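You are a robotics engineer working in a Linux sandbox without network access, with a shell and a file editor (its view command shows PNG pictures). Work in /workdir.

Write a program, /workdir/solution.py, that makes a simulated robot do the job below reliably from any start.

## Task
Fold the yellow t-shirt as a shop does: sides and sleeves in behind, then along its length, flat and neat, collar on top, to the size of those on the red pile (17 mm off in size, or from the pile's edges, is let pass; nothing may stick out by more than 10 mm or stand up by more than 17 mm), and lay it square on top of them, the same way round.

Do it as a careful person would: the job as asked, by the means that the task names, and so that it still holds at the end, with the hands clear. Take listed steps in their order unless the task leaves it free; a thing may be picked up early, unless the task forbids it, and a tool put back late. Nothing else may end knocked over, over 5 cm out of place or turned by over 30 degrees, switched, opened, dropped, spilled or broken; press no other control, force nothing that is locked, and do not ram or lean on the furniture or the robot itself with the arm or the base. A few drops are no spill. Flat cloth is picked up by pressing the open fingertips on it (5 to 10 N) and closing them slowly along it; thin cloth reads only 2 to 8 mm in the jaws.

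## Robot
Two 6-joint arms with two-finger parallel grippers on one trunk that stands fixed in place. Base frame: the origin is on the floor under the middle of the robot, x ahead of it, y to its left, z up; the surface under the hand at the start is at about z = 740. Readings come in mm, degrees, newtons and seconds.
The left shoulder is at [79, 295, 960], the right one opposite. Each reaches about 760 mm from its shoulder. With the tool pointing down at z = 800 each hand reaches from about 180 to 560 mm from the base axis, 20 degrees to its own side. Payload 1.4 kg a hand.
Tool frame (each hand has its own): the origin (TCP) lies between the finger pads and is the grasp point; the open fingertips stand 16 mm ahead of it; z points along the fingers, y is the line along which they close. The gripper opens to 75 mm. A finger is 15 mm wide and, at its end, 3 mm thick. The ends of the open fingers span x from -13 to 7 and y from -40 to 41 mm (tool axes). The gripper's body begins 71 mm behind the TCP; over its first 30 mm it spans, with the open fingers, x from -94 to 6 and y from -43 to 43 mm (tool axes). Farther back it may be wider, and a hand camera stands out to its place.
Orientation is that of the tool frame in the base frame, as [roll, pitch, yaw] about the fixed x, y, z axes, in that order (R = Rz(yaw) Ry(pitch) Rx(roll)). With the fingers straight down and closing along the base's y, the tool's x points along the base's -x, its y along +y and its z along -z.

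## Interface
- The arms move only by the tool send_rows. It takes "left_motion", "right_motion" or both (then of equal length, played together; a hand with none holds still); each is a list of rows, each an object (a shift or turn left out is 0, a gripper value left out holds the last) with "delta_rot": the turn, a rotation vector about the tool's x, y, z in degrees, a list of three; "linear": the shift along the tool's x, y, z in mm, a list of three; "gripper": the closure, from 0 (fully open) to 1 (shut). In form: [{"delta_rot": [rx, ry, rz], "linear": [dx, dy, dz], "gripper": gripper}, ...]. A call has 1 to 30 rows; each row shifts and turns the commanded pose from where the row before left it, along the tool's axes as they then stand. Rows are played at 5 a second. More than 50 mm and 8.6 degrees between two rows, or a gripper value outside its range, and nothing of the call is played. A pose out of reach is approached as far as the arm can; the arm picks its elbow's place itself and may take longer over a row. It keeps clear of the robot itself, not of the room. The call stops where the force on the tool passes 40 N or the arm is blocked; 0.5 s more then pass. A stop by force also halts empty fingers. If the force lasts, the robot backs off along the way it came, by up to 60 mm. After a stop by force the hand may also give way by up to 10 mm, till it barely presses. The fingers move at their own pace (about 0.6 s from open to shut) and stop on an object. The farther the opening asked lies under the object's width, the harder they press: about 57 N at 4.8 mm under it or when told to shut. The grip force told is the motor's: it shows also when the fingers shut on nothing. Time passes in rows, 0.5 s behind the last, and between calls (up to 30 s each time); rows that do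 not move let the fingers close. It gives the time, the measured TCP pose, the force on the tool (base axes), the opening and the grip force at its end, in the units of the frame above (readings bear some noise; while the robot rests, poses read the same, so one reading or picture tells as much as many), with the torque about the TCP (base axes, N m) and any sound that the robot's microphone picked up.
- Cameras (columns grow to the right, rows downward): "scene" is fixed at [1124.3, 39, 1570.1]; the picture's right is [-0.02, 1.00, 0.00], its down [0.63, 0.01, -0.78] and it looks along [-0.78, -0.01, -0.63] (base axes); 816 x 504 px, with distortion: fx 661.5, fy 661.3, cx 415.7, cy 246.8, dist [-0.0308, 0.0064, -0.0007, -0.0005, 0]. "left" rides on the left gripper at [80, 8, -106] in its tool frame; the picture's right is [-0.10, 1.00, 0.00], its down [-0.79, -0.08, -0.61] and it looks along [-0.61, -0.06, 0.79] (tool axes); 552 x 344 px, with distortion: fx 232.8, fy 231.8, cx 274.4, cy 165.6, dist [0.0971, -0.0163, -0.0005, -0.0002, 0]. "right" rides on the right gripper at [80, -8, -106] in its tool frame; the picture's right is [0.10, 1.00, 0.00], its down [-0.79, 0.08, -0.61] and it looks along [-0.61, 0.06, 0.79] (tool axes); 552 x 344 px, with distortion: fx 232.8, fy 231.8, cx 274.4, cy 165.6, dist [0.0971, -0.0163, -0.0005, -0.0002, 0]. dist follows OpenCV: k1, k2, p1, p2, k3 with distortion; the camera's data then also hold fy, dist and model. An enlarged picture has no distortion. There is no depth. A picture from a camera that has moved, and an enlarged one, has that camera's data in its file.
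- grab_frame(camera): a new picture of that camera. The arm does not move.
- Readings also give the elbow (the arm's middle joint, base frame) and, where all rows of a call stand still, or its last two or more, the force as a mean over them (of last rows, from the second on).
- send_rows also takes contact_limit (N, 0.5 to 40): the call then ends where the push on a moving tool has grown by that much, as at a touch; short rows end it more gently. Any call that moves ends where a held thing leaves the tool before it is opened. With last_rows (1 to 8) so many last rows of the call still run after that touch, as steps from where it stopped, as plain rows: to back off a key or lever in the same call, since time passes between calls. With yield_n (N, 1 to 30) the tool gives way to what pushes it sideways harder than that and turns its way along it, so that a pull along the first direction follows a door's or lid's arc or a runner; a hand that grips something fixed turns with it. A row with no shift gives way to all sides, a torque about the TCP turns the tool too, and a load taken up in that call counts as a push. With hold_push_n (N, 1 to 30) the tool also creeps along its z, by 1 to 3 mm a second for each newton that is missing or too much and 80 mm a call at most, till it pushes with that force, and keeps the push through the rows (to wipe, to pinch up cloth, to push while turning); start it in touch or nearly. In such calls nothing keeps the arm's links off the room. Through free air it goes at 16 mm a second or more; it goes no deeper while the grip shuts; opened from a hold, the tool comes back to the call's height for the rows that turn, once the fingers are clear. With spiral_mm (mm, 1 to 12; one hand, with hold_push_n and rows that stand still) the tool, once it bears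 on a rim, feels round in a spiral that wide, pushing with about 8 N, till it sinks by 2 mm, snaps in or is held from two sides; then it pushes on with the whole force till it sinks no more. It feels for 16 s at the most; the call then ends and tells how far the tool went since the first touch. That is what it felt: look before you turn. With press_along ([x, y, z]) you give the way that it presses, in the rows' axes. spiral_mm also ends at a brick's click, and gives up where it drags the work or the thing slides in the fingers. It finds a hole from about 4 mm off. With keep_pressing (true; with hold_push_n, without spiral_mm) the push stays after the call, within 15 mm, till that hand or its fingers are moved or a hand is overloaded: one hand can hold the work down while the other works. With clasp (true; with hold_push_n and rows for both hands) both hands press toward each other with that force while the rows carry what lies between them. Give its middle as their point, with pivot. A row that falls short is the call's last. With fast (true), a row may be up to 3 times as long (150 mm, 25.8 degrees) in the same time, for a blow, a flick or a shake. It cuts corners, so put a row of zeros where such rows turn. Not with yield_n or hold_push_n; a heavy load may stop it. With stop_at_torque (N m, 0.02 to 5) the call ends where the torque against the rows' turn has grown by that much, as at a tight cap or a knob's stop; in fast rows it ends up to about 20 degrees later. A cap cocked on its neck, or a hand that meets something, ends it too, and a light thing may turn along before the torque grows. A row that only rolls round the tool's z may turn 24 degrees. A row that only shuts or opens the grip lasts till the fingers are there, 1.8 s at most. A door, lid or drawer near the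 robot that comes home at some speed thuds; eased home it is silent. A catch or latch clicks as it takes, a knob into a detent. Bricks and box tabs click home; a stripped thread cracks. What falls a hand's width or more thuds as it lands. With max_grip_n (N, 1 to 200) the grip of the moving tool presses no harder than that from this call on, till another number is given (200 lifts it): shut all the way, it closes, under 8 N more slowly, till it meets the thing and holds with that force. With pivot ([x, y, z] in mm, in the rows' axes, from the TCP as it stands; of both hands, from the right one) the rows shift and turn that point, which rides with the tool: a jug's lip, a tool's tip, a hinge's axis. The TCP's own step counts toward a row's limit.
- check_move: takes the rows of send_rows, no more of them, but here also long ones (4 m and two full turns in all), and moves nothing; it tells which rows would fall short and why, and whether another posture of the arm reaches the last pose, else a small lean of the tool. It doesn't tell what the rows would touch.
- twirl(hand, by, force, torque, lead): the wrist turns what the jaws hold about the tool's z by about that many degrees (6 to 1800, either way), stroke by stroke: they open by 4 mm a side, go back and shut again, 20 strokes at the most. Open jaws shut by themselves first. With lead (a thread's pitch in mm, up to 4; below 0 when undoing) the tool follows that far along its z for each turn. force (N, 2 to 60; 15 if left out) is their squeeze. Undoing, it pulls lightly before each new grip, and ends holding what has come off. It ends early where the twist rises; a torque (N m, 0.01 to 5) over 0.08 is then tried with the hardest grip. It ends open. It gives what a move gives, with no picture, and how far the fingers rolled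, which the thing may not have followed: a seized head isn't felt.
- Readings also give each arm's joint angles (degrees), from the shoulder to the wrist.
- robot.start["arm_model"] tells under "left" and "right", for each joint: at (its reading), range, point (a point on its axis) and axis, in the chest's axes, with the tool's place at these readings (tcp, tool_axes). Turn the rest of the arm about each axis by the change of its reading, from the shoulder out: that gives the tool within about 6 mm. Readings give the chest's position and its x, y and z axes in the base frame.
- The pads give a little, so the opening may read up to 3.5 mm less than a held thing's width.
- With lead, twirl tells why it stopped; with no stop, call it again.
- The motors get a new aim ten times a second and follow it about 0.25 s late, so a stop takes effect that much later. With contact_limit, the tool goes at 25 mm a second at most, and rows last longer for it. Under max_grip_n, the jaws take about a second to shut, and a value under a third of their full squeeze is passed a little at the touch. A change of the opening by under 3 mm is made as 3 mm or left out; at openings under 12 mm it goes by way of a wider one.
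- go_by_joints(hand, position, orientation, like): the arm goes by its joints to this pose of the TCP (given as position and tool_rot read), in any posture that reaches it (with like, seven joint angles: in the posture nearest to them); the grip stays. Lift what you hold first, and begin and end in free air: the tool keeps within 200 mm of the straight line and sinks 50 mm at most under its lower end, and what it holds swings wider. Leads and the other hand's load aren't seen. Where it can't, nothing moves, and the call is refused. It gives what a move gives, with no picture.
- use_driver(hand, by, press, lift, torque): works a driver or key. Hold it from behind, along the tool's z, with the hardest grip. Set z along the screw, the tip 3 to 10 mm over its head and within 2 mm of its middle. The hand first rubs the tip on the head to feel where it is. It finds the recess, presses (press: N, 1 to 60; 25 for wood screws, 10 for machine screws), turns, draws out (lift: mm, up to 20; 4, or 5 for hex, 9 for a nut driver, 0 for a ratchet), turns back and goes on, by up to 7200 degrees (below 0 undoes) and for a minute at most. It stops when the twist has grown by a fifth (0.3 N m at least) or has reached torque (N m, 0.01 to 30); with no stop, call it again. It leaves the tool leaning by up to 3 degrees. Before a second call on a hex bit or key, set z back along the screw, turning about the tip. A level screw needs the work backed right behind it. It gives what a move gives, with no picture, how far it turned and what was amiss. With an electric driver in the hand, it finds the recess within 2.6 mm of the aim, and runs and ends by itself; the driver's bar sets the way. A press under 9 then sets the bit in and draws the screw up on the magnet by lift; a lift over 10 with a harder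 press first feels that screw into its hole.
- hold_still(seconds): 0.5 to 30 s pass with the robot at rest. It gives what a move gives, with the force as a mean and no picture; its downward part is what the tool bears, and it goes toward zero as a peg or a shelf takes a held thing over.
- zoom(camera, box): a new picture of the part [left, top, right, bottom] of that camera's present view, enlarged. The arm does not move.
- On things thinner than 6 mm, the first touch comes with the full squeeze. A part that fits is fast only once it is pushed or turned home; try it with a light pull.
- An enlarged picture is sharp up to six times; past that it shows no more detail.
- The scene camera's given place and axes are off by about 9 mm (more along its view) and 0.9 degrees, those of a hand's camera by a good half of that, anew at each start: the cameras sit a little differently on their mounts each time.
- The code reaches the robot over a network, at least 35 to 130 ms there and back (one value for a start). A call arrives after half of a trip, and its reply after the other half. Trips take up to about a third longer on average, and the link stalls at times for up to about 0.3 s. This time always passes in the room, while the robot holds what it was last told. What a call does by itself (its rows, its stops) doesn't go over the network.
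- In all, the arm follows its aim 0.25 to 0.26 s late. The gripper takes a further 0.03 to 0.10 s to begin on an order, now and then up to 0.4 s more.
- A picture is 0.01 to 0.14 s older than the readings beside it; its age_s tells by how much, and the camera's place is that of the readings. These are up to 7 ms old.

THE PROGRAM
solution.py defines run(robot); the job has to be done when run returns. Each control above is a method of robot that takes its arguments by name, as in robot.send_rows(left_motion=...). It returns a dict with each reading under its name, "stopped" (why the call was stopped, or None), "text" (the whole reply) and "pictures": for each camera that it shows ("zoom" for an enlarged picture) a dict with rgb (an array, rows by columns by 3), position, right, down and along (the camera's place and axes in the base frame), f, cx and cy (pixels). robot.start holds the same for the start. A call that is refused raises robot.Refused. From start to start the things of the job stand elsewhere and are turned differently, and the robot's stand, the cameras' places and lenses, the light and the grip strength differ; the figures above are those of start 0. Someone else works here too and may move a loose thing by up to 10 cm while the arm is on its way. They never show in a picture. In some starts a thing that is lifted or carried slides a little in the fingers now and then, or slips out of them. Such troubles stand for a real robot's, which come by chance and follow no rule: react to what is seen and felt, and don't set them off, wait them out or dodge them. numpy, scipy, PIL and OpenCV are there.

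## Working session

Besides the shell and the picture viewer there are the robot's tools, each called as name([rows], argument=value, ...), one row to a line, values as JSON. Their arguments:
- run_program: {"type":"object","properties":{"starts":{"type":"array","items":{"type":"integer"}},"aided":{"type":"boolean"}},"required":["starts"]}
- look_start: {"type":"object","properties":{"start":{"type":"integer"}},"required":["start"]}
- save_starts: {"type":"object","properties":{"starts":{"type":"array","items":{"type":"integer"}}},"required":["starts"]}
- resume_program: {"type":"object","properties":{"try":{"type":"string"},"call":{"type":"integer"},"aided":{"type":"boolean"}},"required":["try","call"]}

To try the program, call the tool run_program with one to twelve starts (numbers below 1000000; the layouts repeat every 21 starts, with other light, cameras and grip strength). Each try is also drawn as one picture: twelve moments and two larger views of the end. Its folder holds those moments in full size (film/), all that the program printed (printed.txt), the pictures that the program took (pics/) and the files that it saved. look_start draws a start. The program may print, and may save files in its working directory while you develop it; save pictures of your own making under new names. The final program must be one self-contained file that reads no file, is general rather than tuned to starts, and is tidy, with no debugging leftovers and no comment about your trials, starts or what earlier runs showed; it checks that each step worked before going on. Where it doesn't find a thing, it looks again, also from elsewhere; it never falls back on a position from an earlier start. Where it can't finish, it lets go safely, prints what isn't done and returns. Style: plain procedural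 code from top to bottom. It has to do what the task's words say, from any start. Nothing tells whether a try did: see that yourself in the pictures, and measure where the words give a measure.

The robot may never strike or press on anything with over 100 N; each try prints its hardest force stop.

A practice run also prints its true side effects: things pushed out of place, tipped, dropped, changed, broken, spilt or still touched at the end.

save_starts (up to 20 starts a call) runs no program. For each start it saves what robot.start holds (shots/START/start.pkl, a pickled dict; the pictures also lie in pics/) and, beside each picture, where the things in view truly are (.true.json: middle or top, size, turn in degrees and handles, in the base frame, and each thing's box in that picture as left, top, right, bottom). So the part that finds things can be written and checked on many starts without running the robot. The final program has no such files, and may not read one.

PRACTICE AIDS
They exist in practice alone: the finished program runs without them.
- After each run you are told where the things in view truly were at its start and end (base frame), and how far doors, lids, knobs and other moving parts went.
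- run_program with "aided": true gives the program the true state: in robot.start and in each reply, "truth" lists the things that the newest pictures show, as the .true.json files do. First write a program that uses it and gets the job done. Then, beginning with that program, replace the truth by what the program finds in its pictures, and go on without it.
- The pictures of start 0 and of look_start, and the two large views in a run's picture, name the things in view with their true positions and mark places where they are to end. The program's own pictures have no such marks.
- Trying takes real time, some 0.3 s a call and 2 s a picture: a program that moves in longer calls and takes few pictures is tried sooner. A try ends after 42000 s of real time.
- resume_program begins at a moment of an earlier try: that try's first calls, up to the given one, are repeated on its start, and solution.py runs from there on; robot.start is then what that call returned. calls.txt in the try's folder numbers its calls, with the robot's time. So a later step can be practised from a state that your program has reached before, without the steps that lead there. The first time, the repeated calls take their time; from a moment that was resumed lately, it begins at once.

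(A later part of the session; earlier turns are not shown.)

View /workdir/view/a.png

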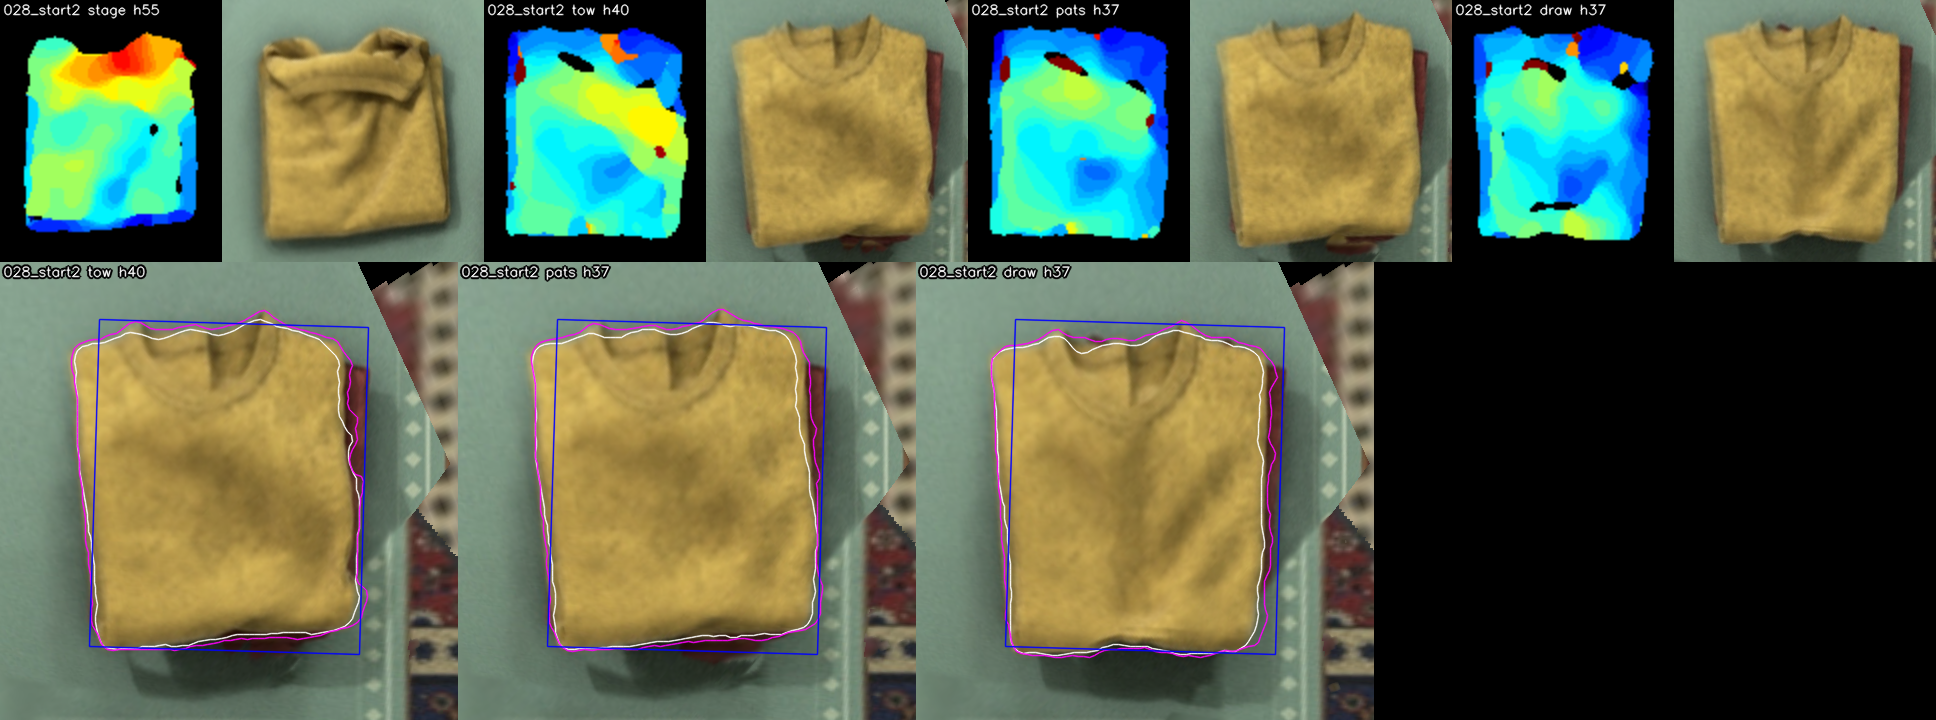

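```bash
cd /workdir/dev; ./py show.py 017 4 7 9 12 10 3 cols=11 size=700 res=3.9; for s in 4 7 9 12; do echo == $s; grep -E "^MOVE|^flat|^sleeves|^neck|^FACE|^hem|^one" ../runs/017_start$s/printed.txt | cut -c1-250 | awk '/^MOVE side/{exit} {print}' | grep -E "^MOVE|^flat|^sleeves" | sed -E 's/strain ([0-9.]+) cost/s\1 c/; s/ +/ /g' ; done; cat rec.py
```

```text
== 4
MOVE line s0.2 c 0.0 [520. 520. 82.5] left [511.3 152.4 741.6]->[520. 520. 755.4] jaws [ 117. -170.6] lean [10. 15.] 
MOVE ends s1.5 c 1.1 [680. 120. 352.5] left [502. 532.2 741.6]->[709.4 343.1 755.3] jaws [111.1 115.7] lean [10. 45.] right [496.6 159.3 744.8]->[ 650.6 -103.1 755.3] jaws [110.4 85.4] lean [40. 45.] 
MOVE line s0.2 c 0.0 [520. 540. 82.5] left [470.8 116.4 741.5]->[520. 540. 755.2] jaws [26.3 42.5] lean [10. 15.] 
MOVE ends s0.9 c 0.6 [680. 120. 0.] left [499.9 529.1 741.5]->[680. 353.6 755.3] jaws [87.8 84. ] lean [10. 45.] right [477.6 92.4 743.5]->[ 680. -113.6 755.3] jaws [111.2 124.9] lean [28. 45.] 
flat? [ 305.3 124.7 -181.7] gaps body 222 yoke 226
MOVE shoulders s4.2 c 14.2 [320. 220. 150.] right [564.9 141. 745.1]->[280. 150.7 755.2] jaws [128.9 142.3] lean [44. 24.8] left [647.9 268.2 744.2]->[360. 289.3 755.2] jaws [118.9 134.4] lean [35. 20.] 
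MOVE line s0.5 c 0.0 [540. 480. 82.5] left [471.9 -22.4 742.6]->[540. 480. 755.2] jaws [ 119.7 -160. ] lean [20. 15.] 
MOVE ends s1.7 c 0.9 [680. 120. 352.5] left [529.4 487.2 742.6]->[709.4 343.1 755.2] jaws [88.5 82.9] lean [20. 45.] right [464.5 135.3 744.2]->[ 650.6 -103.1 755.2] jaws [100.8 51.3] lean [35. 30.] 
flat? [ 285.1 189.7 -188.1] gaps body 223 yoke 223
MOVE shoulders s3.4 c 9.4 [340. 180. 157.5] right [650.2 -62.6 745.1]->[282.8 42. 755.2] jaws [82.7 41.1] lean [44. 20.] left [517.1 195.9 741.4]->[397.2 318. 755.2] jaws [42.7 2.7] lean [10. 0.] 
flat? [ 275.6 233.9 -206.7] gaps body 20 yoke 15
MOVE shoulders s1.0 c 12.2 [340. 180. 157.5] right [264. 68.6 740.2]->[283.3 43.1 755.2] jaws [161. 160.2] lean [0. 0.] left [391.2 325.4 740.2]->[396.7 316.9 755.2] jaws [151. 152.5] lean [0. 0.] 
flat? [ 286.2 234.4 -207.4] gaps body 34 yoke 34
MOVE shoulders s0.6 c 8.4 [340. 220. 150.] right [295.1 81.8 741.4]->[284.5 123.8 755.2] jaws [163.4 156. ] lean [10. 24.8] left [365.7 283.9 742. ]->[395.5 316.2 755.2] jaws [163.4 152.4] lean [15. 0.] 
flat? [ 296.4 254.2 -211.9] gaps body 36 yoke 13
MOVE shoulders s0.9 c 9.1 [340. 220. 150.] right [277.3 121.4 741.4]->[278.1 112.8 755.2] jaws [158.7 170.9] lean [10. 24.8] left [402.7 325.7 740.2]->[401.9 327.2 755.2] jaws [148.7 154.1] lean [0. 0.] 
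flat? [ 291.9 260. -211.5] gaps body 27 yoke 14
MOVE line s0.3 c 0.0 [400. -60. 247.5] left [651.4 199.5 744.2]->[400. -60. 755.2] jaws [ 60.2 -15.2] lean [35. 15.] 
MOVE line s0.4 c 0.0 [400. -60. 247.5] left [585.2 211.2 743.5]->[400. -60. 755.2] jaws [ 17.2 -30.6] lean [28. 15.] 
MOVE ends s0.5 c 0.5 [660. 120. 352.5] right [405.9 -65.5 741.4]->[ 629.5 -111.4 755.2] jaws [62.1 66.5] lean [10. 30.] left [559.7 343.4 742.6]->[690.5 351.4 755.2] jaws [55.7 59.2] lean [20. 45.] 
MOVE line s0.6 c 0.0 [380. -60. 240.] left [686.3 335.1 744.7]->[380. -60. 755.2] jaws [78.5 13.1] lean [40. 15.] 
MOVE ends s0.8 c 0.6 [680. 120. 0.] right [378. -50. 740.2]->[ 680. -119.1 755.2] jaws [47.9 70.2] lean [ 0. 45.] left [557.6 360.6 742.6]->[680. 359.1 755.2] jaws [ 99.8 167.6] lean [20. 30.] 
MOVE shoulders s1.1 c 10.3 [700. 80. 345.] right [455.9 143.6 744.2]->[667.2 -42.3 755.2] jaws [134.3 167.3] lean [35. 45.] left [634.8 311.3 744.2]->[732.8 202.3 755.2] jaws [134.3 172.1] lean [35. 48.4] 
flat? [766. 54.4 -13.8] gaps body 15 yoke 9
sleeves [array([-118.5, 213.5]), array([-119.4, -183.9])] neck [-2.1 17.7]
== 7
MOVE line s1.4 c 0.0 [440. 460. 97.5] left [587.7 -33. 744.8]->[440. 460. 755.3] jaws [15.5 37.8] lean [40. 0.] 
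MOVE ends s0.8 c 0.4 [660. 120. 352.5] left [357.4 505.3 741.6]->[689.4 343.1 755.4] jaws [91.5 37.6] lean [10. 30.] right [448.3 128.9 744.4]->[ 630.6 -103.1 755.4] jaws [93.7 67.9] lean [35. 30.] 
MOVE line s0.6 c 0.0 [340. 280. 120.] right [650.4 -85.2 744.4]->[340. 280. 755.4] jaws [ 120. -115.9] lean [35. 35.5] 
MOVE ends s0.5 c 0.3 [660. 120. 352.5] left [358.6 310.9 741.6]->[689.4 343.1 755.4] jaws [77.2 37.3] lean [10. 30.] right [488.7 -84. 741.6]->[ 630.6 -103.1 755.4] jaws [100.3 67.9] lean [10. 30.] 
MOVE hem s1.6 c 3.5 [720. 40. 352.5] left [708. 344. 744.8]->[738.9 183.8 755.3] jaws [112.3 170.3] lean [40. 45.] right [478. 208. 745.2]->[ 701.1 -103.8 755.3] jaws [ 132.3 -163.2] lean [44. 45.] 
flat? [ 340.3 124.1 -192.1] gaps body 19 yoke 15
MOVE shoulders s0.5 c 6.3 [340. 180. 157.5] right [383.5 -61.1 741.5]->[272.3 16.5 755.3] jaws [164.3 161.9] lean [10. 20.] left [455.7 235.8 740.3]->[407.7 343.5 755.3] jaws [164.3 156.6] lean [0. 0.] 
flat? [ 264.9 231.3 -201.5] gaps body 26 yoke 26
MOVE shoulders s0.8 c 6.5 [340. 180. 157.5] right [268.2 22. 740.3]->[271.6 14.9 755.3] jaws [167.9 161.8] lean [ 0. 20.] left [403.2 344.4 741.5]->[408.4 345.1 755.3] jaws [157.9 156.9] lean [10. 0.] 
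flat? [ 258. 223.5 -200.7] gaps body 31 yoke 31
MOVE shoulders s0.8 c 6.6 [340. 180. 157.5] right [265.6 18. 740.3]->[270.3 11.7 755.3] jaws [164.4 161.7] lean [ 0. 20.] left [398.6 348.7 741.5]->[409.7 348.3 755.3] jaws [154.4 157.4] lean [10. 0.] 
flat? [ 251.3 223.2 -200.1] gaps body 39 yoke 40
MOVE shoulders s1.3 c 6.7 [320. 240. 150.] right [275. 109.3 740.3]->[267.3 148.7 755.3] jaws [161.4 160.5] lean [ 0. 24.8] left [364.9 291.2 744.3]->[372.7 331.3 755.3] jaws [151.4 142.2] lean [35. 20.] 
flat? [ 252.9 226.7 -200.1] gaps body 30 yoke 30
MOVE line s1.2 c 0.0 [560. 440. 67.5] left [271.8 -26.1 742.1]->[560. 440. 755.3] jaws [ 44.2 105.5] lean [15. 15.] 
MOVE ends s0.6 c 0.3 [660. 120. 352.5] left [555.7 432.4 741.5]->[691.5 359. 755.3] jaws [49.6 38.7] lean [10. 30.] right [456.5 -8.8 741.5]->[ 628.5 -119. 755.3] jaws [86.7 80.8] lean [10. 30.] 
MOVE shoulders s1.7 c 8.8 [680. 40. 330.] right [432.9 150.9 743.6]->[617.8 -67.7 755.3] jaws [139.9 153.2] lean [28. 30.] left [592.2 331.4 742.7]->[742.2 147.7 755.3] jaws [139.9 167.4] lean [20. 45.] 
flat? [736.3 4.7 -28.7] gaps body 10 yoke 6
sleeves [array([-109.5, 190.6]), array([-121.5, -185.8])] neck [-0.4 15. ]
== 9
MOVE line s0.2 c 0.0 [480. 440. 90.] left [502.2 -95. 744.3]->[480. 440. 755.3] jaws [ 71.3 152. ] lean [35. 15.] 
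MOVE ends s1.0 c 0.4 [660. 120. 0.] left [474.1 439.1 741.5]->[660. 350.1 755.2] jaws [104.2 107.7] lean [10. 30.] right [469.3 9. 742.6]->[ 660. -110.1 755.2] jaws [98.6 51.2] lean [20. 30.] 
MOVE line s0.5 c 0.0 [ 360. -100. 240.] left [664.5 344.9 744.2]->[ 360. -100. 755.2] jaws [ 74.8 -37. ] lean [35. 15.] 
MOVE ends s0.8 c 0.4 [660. 120. 0.] right [ 369.1 -118.9 741.5]->[ 660. -116.3 755.3] jaws [59.1 50.3] lean [10. 30.] left [551.2 284.5 741.5]->[660. 356.3 755.3] jaws [ 83. 121.8] lean [10. 30.] 
flat? [ 247.1 95.9 -180.8] gaps body 187 yoke 187
MOVE shoulders s3.1 c 7.4 [340. 180. 157.5] right [648.1 -76.1 745. ]->[272.3 16.5 755.5] jaws [87.8 40.8] lean [40. 24.8] left [428.4 163.7 740.5]->[407.7 343.5 755.5] jaws [47.8 -8.1] lean [0. 0.] 
flat? [ 251.1 237.4 -210.8] gaps body 30 yoke 30
MOVE shoulders s1.0 c 6.7 [340. 180. 157.5] right [256. 29.5 742.3]->[271.1 13.6 755.5] jaws [159.4 161.6] lean [15. 20.] left [410.1 346.2 740.5]->[408.9 346.4 755.5] jaws [149.4 157.3] lean [0. 0.] 
MOVE hem s2.7 c 2.5 [720. 60. 352.5] right [546. -90. 742.9]->[701.1 -83.8 755.5] jaws [152. 177.9] lean [20. 45.] left [678. 154. 745.]->[738.9 203.8 755.5] jaws [102. 149.4] lean [40. 48.8] 
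flat? [ 319.6 122.7 -188.3] gaps body 6 yoke 5
sleeves [array([-126.9, 195.5]), array([-148.1, -188.4])] neck [-1.3 -0.3]
MOVE slide s0.7 c 0.0 [ 346.7 217.5 -217.5] left [433. 207.1 745.4]->[486.9 236. 745.4] jaws [96.7 67.5] lean [7.5 7.5] right [577.2 -16.1 747.7]->[504. -29.2 746.6] jaws [111.7 82.5] lean [27.5 17.5] 
flat? [ 345.9 210.3 -214.6] gaps body 12 yoke 12
== 12
MOVE line s0.3 c 0.0 [320. 280. 120.] right [ 575.7 -147.7 742.4]->[320. 280. 755.] jaws [ 163.8 -128.1] lean [20. 35.5] 
MOVE ends s0.9 c 0.5 [680. 80. 0.] left [313.6 271.7 740. ]->[680. 305. 755.] jaws [130.6 116.6] lean [ 0. 30.] right [485.6 -6. 741.2]->[ 680. -145. 755.] jaws [107.5 47.8] lean [10. 30.] 
MOVE line s0.3 c 0.0 [ 380. -120. 240.] left [682.2 331.9 744. ]->[ 380. -120. 755.] jaws [ 80.8 -37.9] lean [35. 15.] 
MOVE ends s0.9 c 0.4 [680. 100. 0.] right [ 391.4 -109.3 741.3]->[ 680. -153.5 755. ] jaws [65.2 62.5] lean [10. 30.] left [628.5 304.7 743.3]->[680. 353.5 755. ] jaws [ 71.8 135.1] lean [28. 30.] 
flat? [ 470.4 -43. -137.4] gaps body 177 yoke 7
MOVE shoulders s1.7 c 6.3 [340. 180. 157.5] right [ 615.1 -110.9 743. ]->[283. 42.4 755.1] jaws [-138.9 164.9] lean [25. 20.] left [420.1 103.7 742.5]->[397. 317.6 755.1] jaws [ 51.1 -12.7] lean [20. 0.] 
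flat? [ 473.3 -42. -135.9] gaps body 178 yoke 6
MOVE shoulders s1.8 c 6.4 [340. 180. 157.5] right [ 617.2 -105.1 744.1]->[283.3 43. 755.1] jaws [-138. 164.9] lean [35. 20.] left [419.6 105.1 743.3]->[396.7 317. 755.1] jaws [ 52. -12.8] lean [28. 0.] 
flat? [ 481.8 -15.9 -136.9] gaps body 193 yoke 14
MOVE shoulders s2.2 c 6.7 [320. 180. 157.5] right [582. -48.6 741.9]->[281.2 86.3 755.1] jaws [-124.9 172.5] lean [15. 24.8] left [438.7 82.6 744.1]->[358.8 273.7 755.1] jaws [45.1 -5.9] lean [35. 20.] 
flat? [ 253.2 170.7 -196. ] gaps body 71 yoke 15
MOVE shoulders s1.7 c 6.2 [340. 180. 157.5] right [304.4 23.8 741.3]->[283.3 43.1 755.1] jaws [161.3 149. ] lean [10. 20.] left [348. 280.3 740.1]->[396.7 316.9 755.1] jaws [161.3 152.2] lean [0. 0.] 
MOVE line s0.6 c 0.0 [560. 440. 67.5] left [308.3 -36. 740.1]->[560. 440. 755.1] jaws [ 54.3 134.5] lean [ 0. 15.] 
flat? [ 281.5 213.4 -200. ] gaps body 20 yoke 20
MOVE shoulders s0.5 c 5.9 [340. 180. 157.5] right [284. 39.7 740.1]->[282.9 42.1 755.1] jaws [154.9 149. ] lean [ 0. 20.] left [386.4 311.5 741.3]->[397.1 317.9 755.1] jaws [154.9 152.3] lean [10. 0.] 
flat? [ 282.8 226.8 -202.3] gaps body 17 yoke 17
MOVE shoulders s1.5 c 6.2 [340. 180. 157.5] right [284.1 48.5 740.1]->[281.4 38.6 755.1] jaws [160.7 164.8] lean [ 0. 20.] left [393.1 325.8 741.3]->[398.6 321.4 755.1] jaws [160.7 153.3] lean [10. 0.] 
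flat? [ 276.3 217.5 -202.7] gaps body 15 yoke 15
sleeves [array([-118.3, 246.3]), array([-116. , -217.1])] neck [-10.6 13.7]
"""Development wrapper: logs calls and keeps pictures with the readings beside them."""
import time, pickle, cv2, numpy as np, os
class Rec:
    def __init__(s,robot,verbose=True):
        s._r=robot; s.start=robot.start; s.Refused=robot.Refused; s.n=0; s.t0=time.time(); s.last=robot.start; s.verbose=verbose
        s.truth=robot.start.get('truth')
        s.part=0; s.f=open('log.pkl','wb'); s._keep('start',{},robot.start)
        print('wall start',time.strftime('%H:%M:%S'))
    def _keep(s,name,k,r):
        d={a:b for a,b in r.items() if a!='pictures'}
        d['pictures']={c:dict(p,rgb=cv2.imencode('.jpg',p['rgb'],[cv2.IMWRITE_JPEG_QUALITY,92,cv2.IMWRITE_JPEG_SAMPLING_FACTOR,cv2.IMWRITE_JPEG_SAMPLING_FACTOR_444])[1]) for c,p in r.get('pictures',{}).items()}
        if s.f.tell()>20e6: s.part+=1; s.f=open(f'log{s.part}.pkl','wb')
        pickle.dump((s.n,name,k,d),s.f); s.f.flush()
    def note(s,name,**k):
        pickle.dump((s.n,'note:'+name,k,{}),s.f); s.f.flush()
    def __getattr__(s,name):
        def call(**k):
            t=time.time(); s.n+=1
            r=getattr(s._r,name)(**k)
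            s._keep(name,k,r)
            if r.get('truth'): s.truth=r['truth']
            if 'time_s' in r:
                s.last=r
                if s.verbose:
                    ex=[f'{a}: {b}' for a,b in r.items() if 'reach' in a or 'sound' in a or 'heard' in a]
                    print(f"  #{s.n} {name} t={r['time_s']} real={time.time()-t:.0f}/{time.time()-s.t0:.0f}",*[f"{h[0].upper()} {r[h+'_position']} F{r[h+'_force']} w{r[h+'_gripper_width']}" for h in('left','right')],r['stopped'] or '',*ex,flush=True)
            return r
        return call
def load(path):
    out=[]
    for part in ['']+list(range(1,20)):
        if not os.path.exists(f'{path}/log{part}.pkl'): break
        with open(f'{path}/log{part}.pkl','rb') as f:
            while True:
                try: e=pickle.load(f)
                except Exception: break
                out.append(e)
    return out
def dec(p): return dict(p,rgb=cv2.imdecode(p['rgb'],1)) if p['rgb'].ndim<3 else p
```

View /workdir/view/a.png

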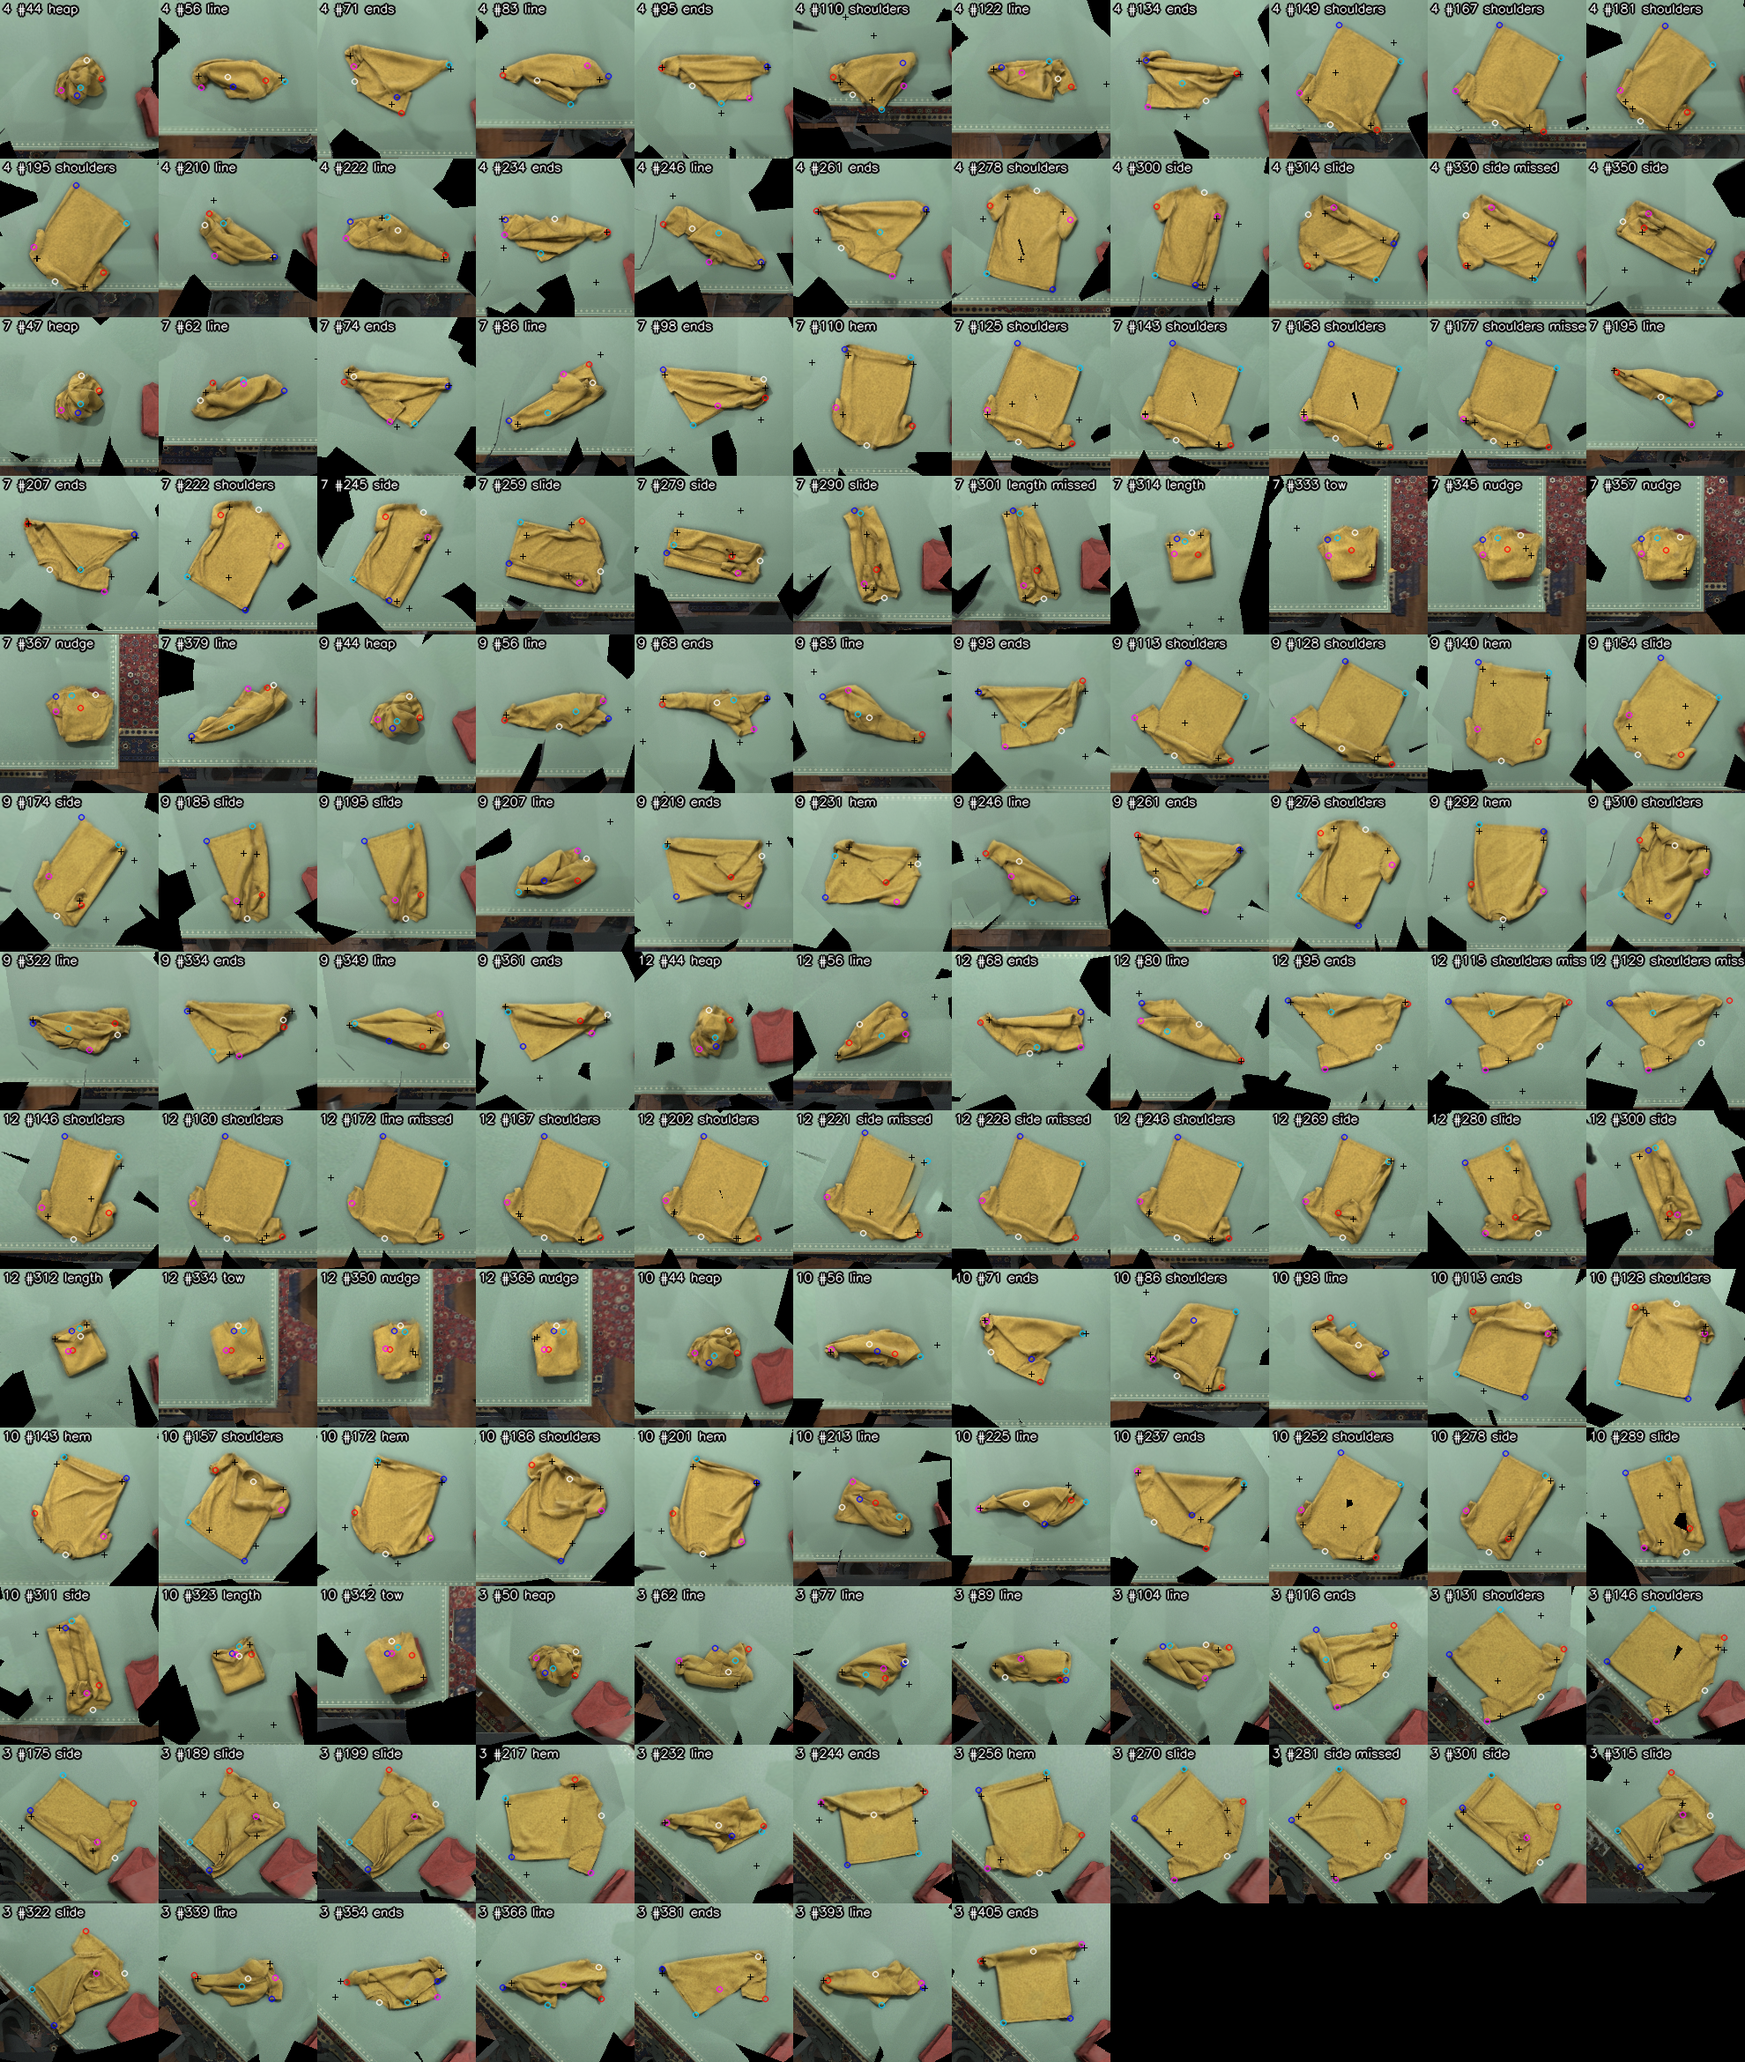

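```bash
cd /workdir/dev; ls; wc -l parts/*; cat parts/p0_head.py
```

```text
__pycache__
both.sh
build.py
cal0.py
cal1.py
cal2.py
collars.pkl
dbg.py
ex.py
ex2.py
hooks.py
kin.py
layouts.pkl
lib.py
mk16.py
mkset.py
mock.py
mot0.py
neckR.pkl
parts
parts_old1
parts_old2
parts_old3
parts_old4
peeks.py
py
rec.py
set016.pkl
setA.pkl
sets.py
sheet.py
show.py
show2.py
summ.py
t_carry.py
t_close.py
t_col.py
t_cuff.py
t_drag.py
t_face.py
t_face2.py
t_feas.py
t_fric.py
t_gap.py
t_height.py
t_held.py
t_hull.py
t_lay.py
t_layouts.py
t_match.py
t_neck.py
t_neck2.py
t_new.py
t_pile.py
t_plan.py
t_pose.py
t_rec.py
t_rep.py
t_scene.py
t_set.py
t_track.py
t_x3.py
t_x4.py
t_x5.py
t_x6.py
v.py
vis0.py
x1.py
x2.py
x3.py
x4.py
x5.py
x6.py
x7.py
x8.py
  109 parts/p0_head.py
  215 parts/p1_arm.py
  390 parts/p2_sight.py
  195 parts/p2z_shape.py
  391 parts/p3_hands.py
  212 parts/p4_spread.py
  208 parts/p5_fold.py
  111 parts/p6_pile.py
   23 parts/p7_run.py
 1854 total
"""Spread a crumpled yellow t-shirt, fold it as a shop does and lay it on the red pile.

Lengths are in mm and angles in degrees; places are in the robot's base frame.
"""
import itertools
from types import SimpleNamespace

import cv2
import numpy as np
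from scipy import ndimage
from scipy.optimize import least_squares, minimize
from scipy.spatial import cKDTree
from scipy.spatial.transform import Rotation

HANDS = ("left", "right")
SIDE = {"left": 1, "right": -1}
OTHER = {"left": "right", "right": "left"}
TABLE_HEIGHT = 740.0


class GiveUp(Exception):
    """A step could not be done; the text says which."""


class Spoilt(GiveUp):
    """The shirt doesn't lie as it should, and has to be spread out afresh."""


# ---------------------------------------------------------------- geometry

def turn(axis, degrees):
    """Rotation matrices about x, y or z (axis 0, 1 or 2)."""
    a = np.radians(np.asarray(degrees, float))
    i, j = (axis + 1) % 3, (axis + 2) % 3
    m = np.zeros(a.shape + (3, 3))
    m[..., axis, axis] = 1
    m[..., i, i] = m[..., j, j] = np.cos(a)
    m[..., j, i] = np.sin(a)
    m[..., i, j] = -np.sin(a)
    return m


def twist(vector):
    return Rotation.from_rotvec(vector, degrees=True).as_matrix()


def length(v):
    return np.linalg.norm(v, axis=-1)


def unit(v):
    return v / np.maximum(length(v), 1e-9)[..., None]


def bearing(v):
    return np.degrees(np.arctan2(v[..., 1], v[..., 0]))


def heading(degrees):
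    a = np.radians(degrees)
    return np.stack([np.cos(a), np.sin(a)], -1)


def wrap(degrees, period=360):
    return (degrees + period / 2) % period - period / 2


def at_height(xy, z):
    xy = np.asarray(xy, float)
    return np.stack(np.broadcast_arrays(xy[..., 0], xy[..., 1], z), -1)


def to_table(pose, points):
    """Points given in a flat frame (x, y, turn), as places on the table."""
    return np.asarray(points, float) @ turn(2, pose[2])[:2, :2].T + pose[:2]


def from_table(pose, points):
    return (np.asarray(points, float) - pose[:2]) @ turn(2, pose[2])[:2, :2]


def placed(poses, points):
    """Points given in each of many flat frames, as places on the table."""
    points = np.asarray(points, float)
    along = heading(poses[:, None, 2])
    return poses[:, None, :2] + along * points[:, :1] + along[..., ::-1] * [-1, 1] * points[:, 1:]


def moved(poses, x, y=0.0, degrees=0.0):
    """One or many flat frames, shifted along their own axes and then turned."""
    along = heading(poses[..., 2])
    return at_height(poses[..., :2] + x * along + y * along[..., ::-1] * [-1, 1], poses[..., 2] + degrees)


def mirrored(point):
    return np.array([point, point], float) * [[1, 1], [1, -1]]


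def corners_of(size):
    return np.asarray(size) / 2 * [[1, 1], [-1, 1], [-1, -1], [1, -1]]


def between(a, b, count):
    """So many even steps from a, left out, to b."""
    return np.linspace(a, b, max(int(np.ceil(count)), 1) + 1)[1:]


def disk(radius):
    return cv2.getStructuringElement(cv2.MORPH_ELLIPSE, (2 * radius + 1, 2 * radius + 1))
```

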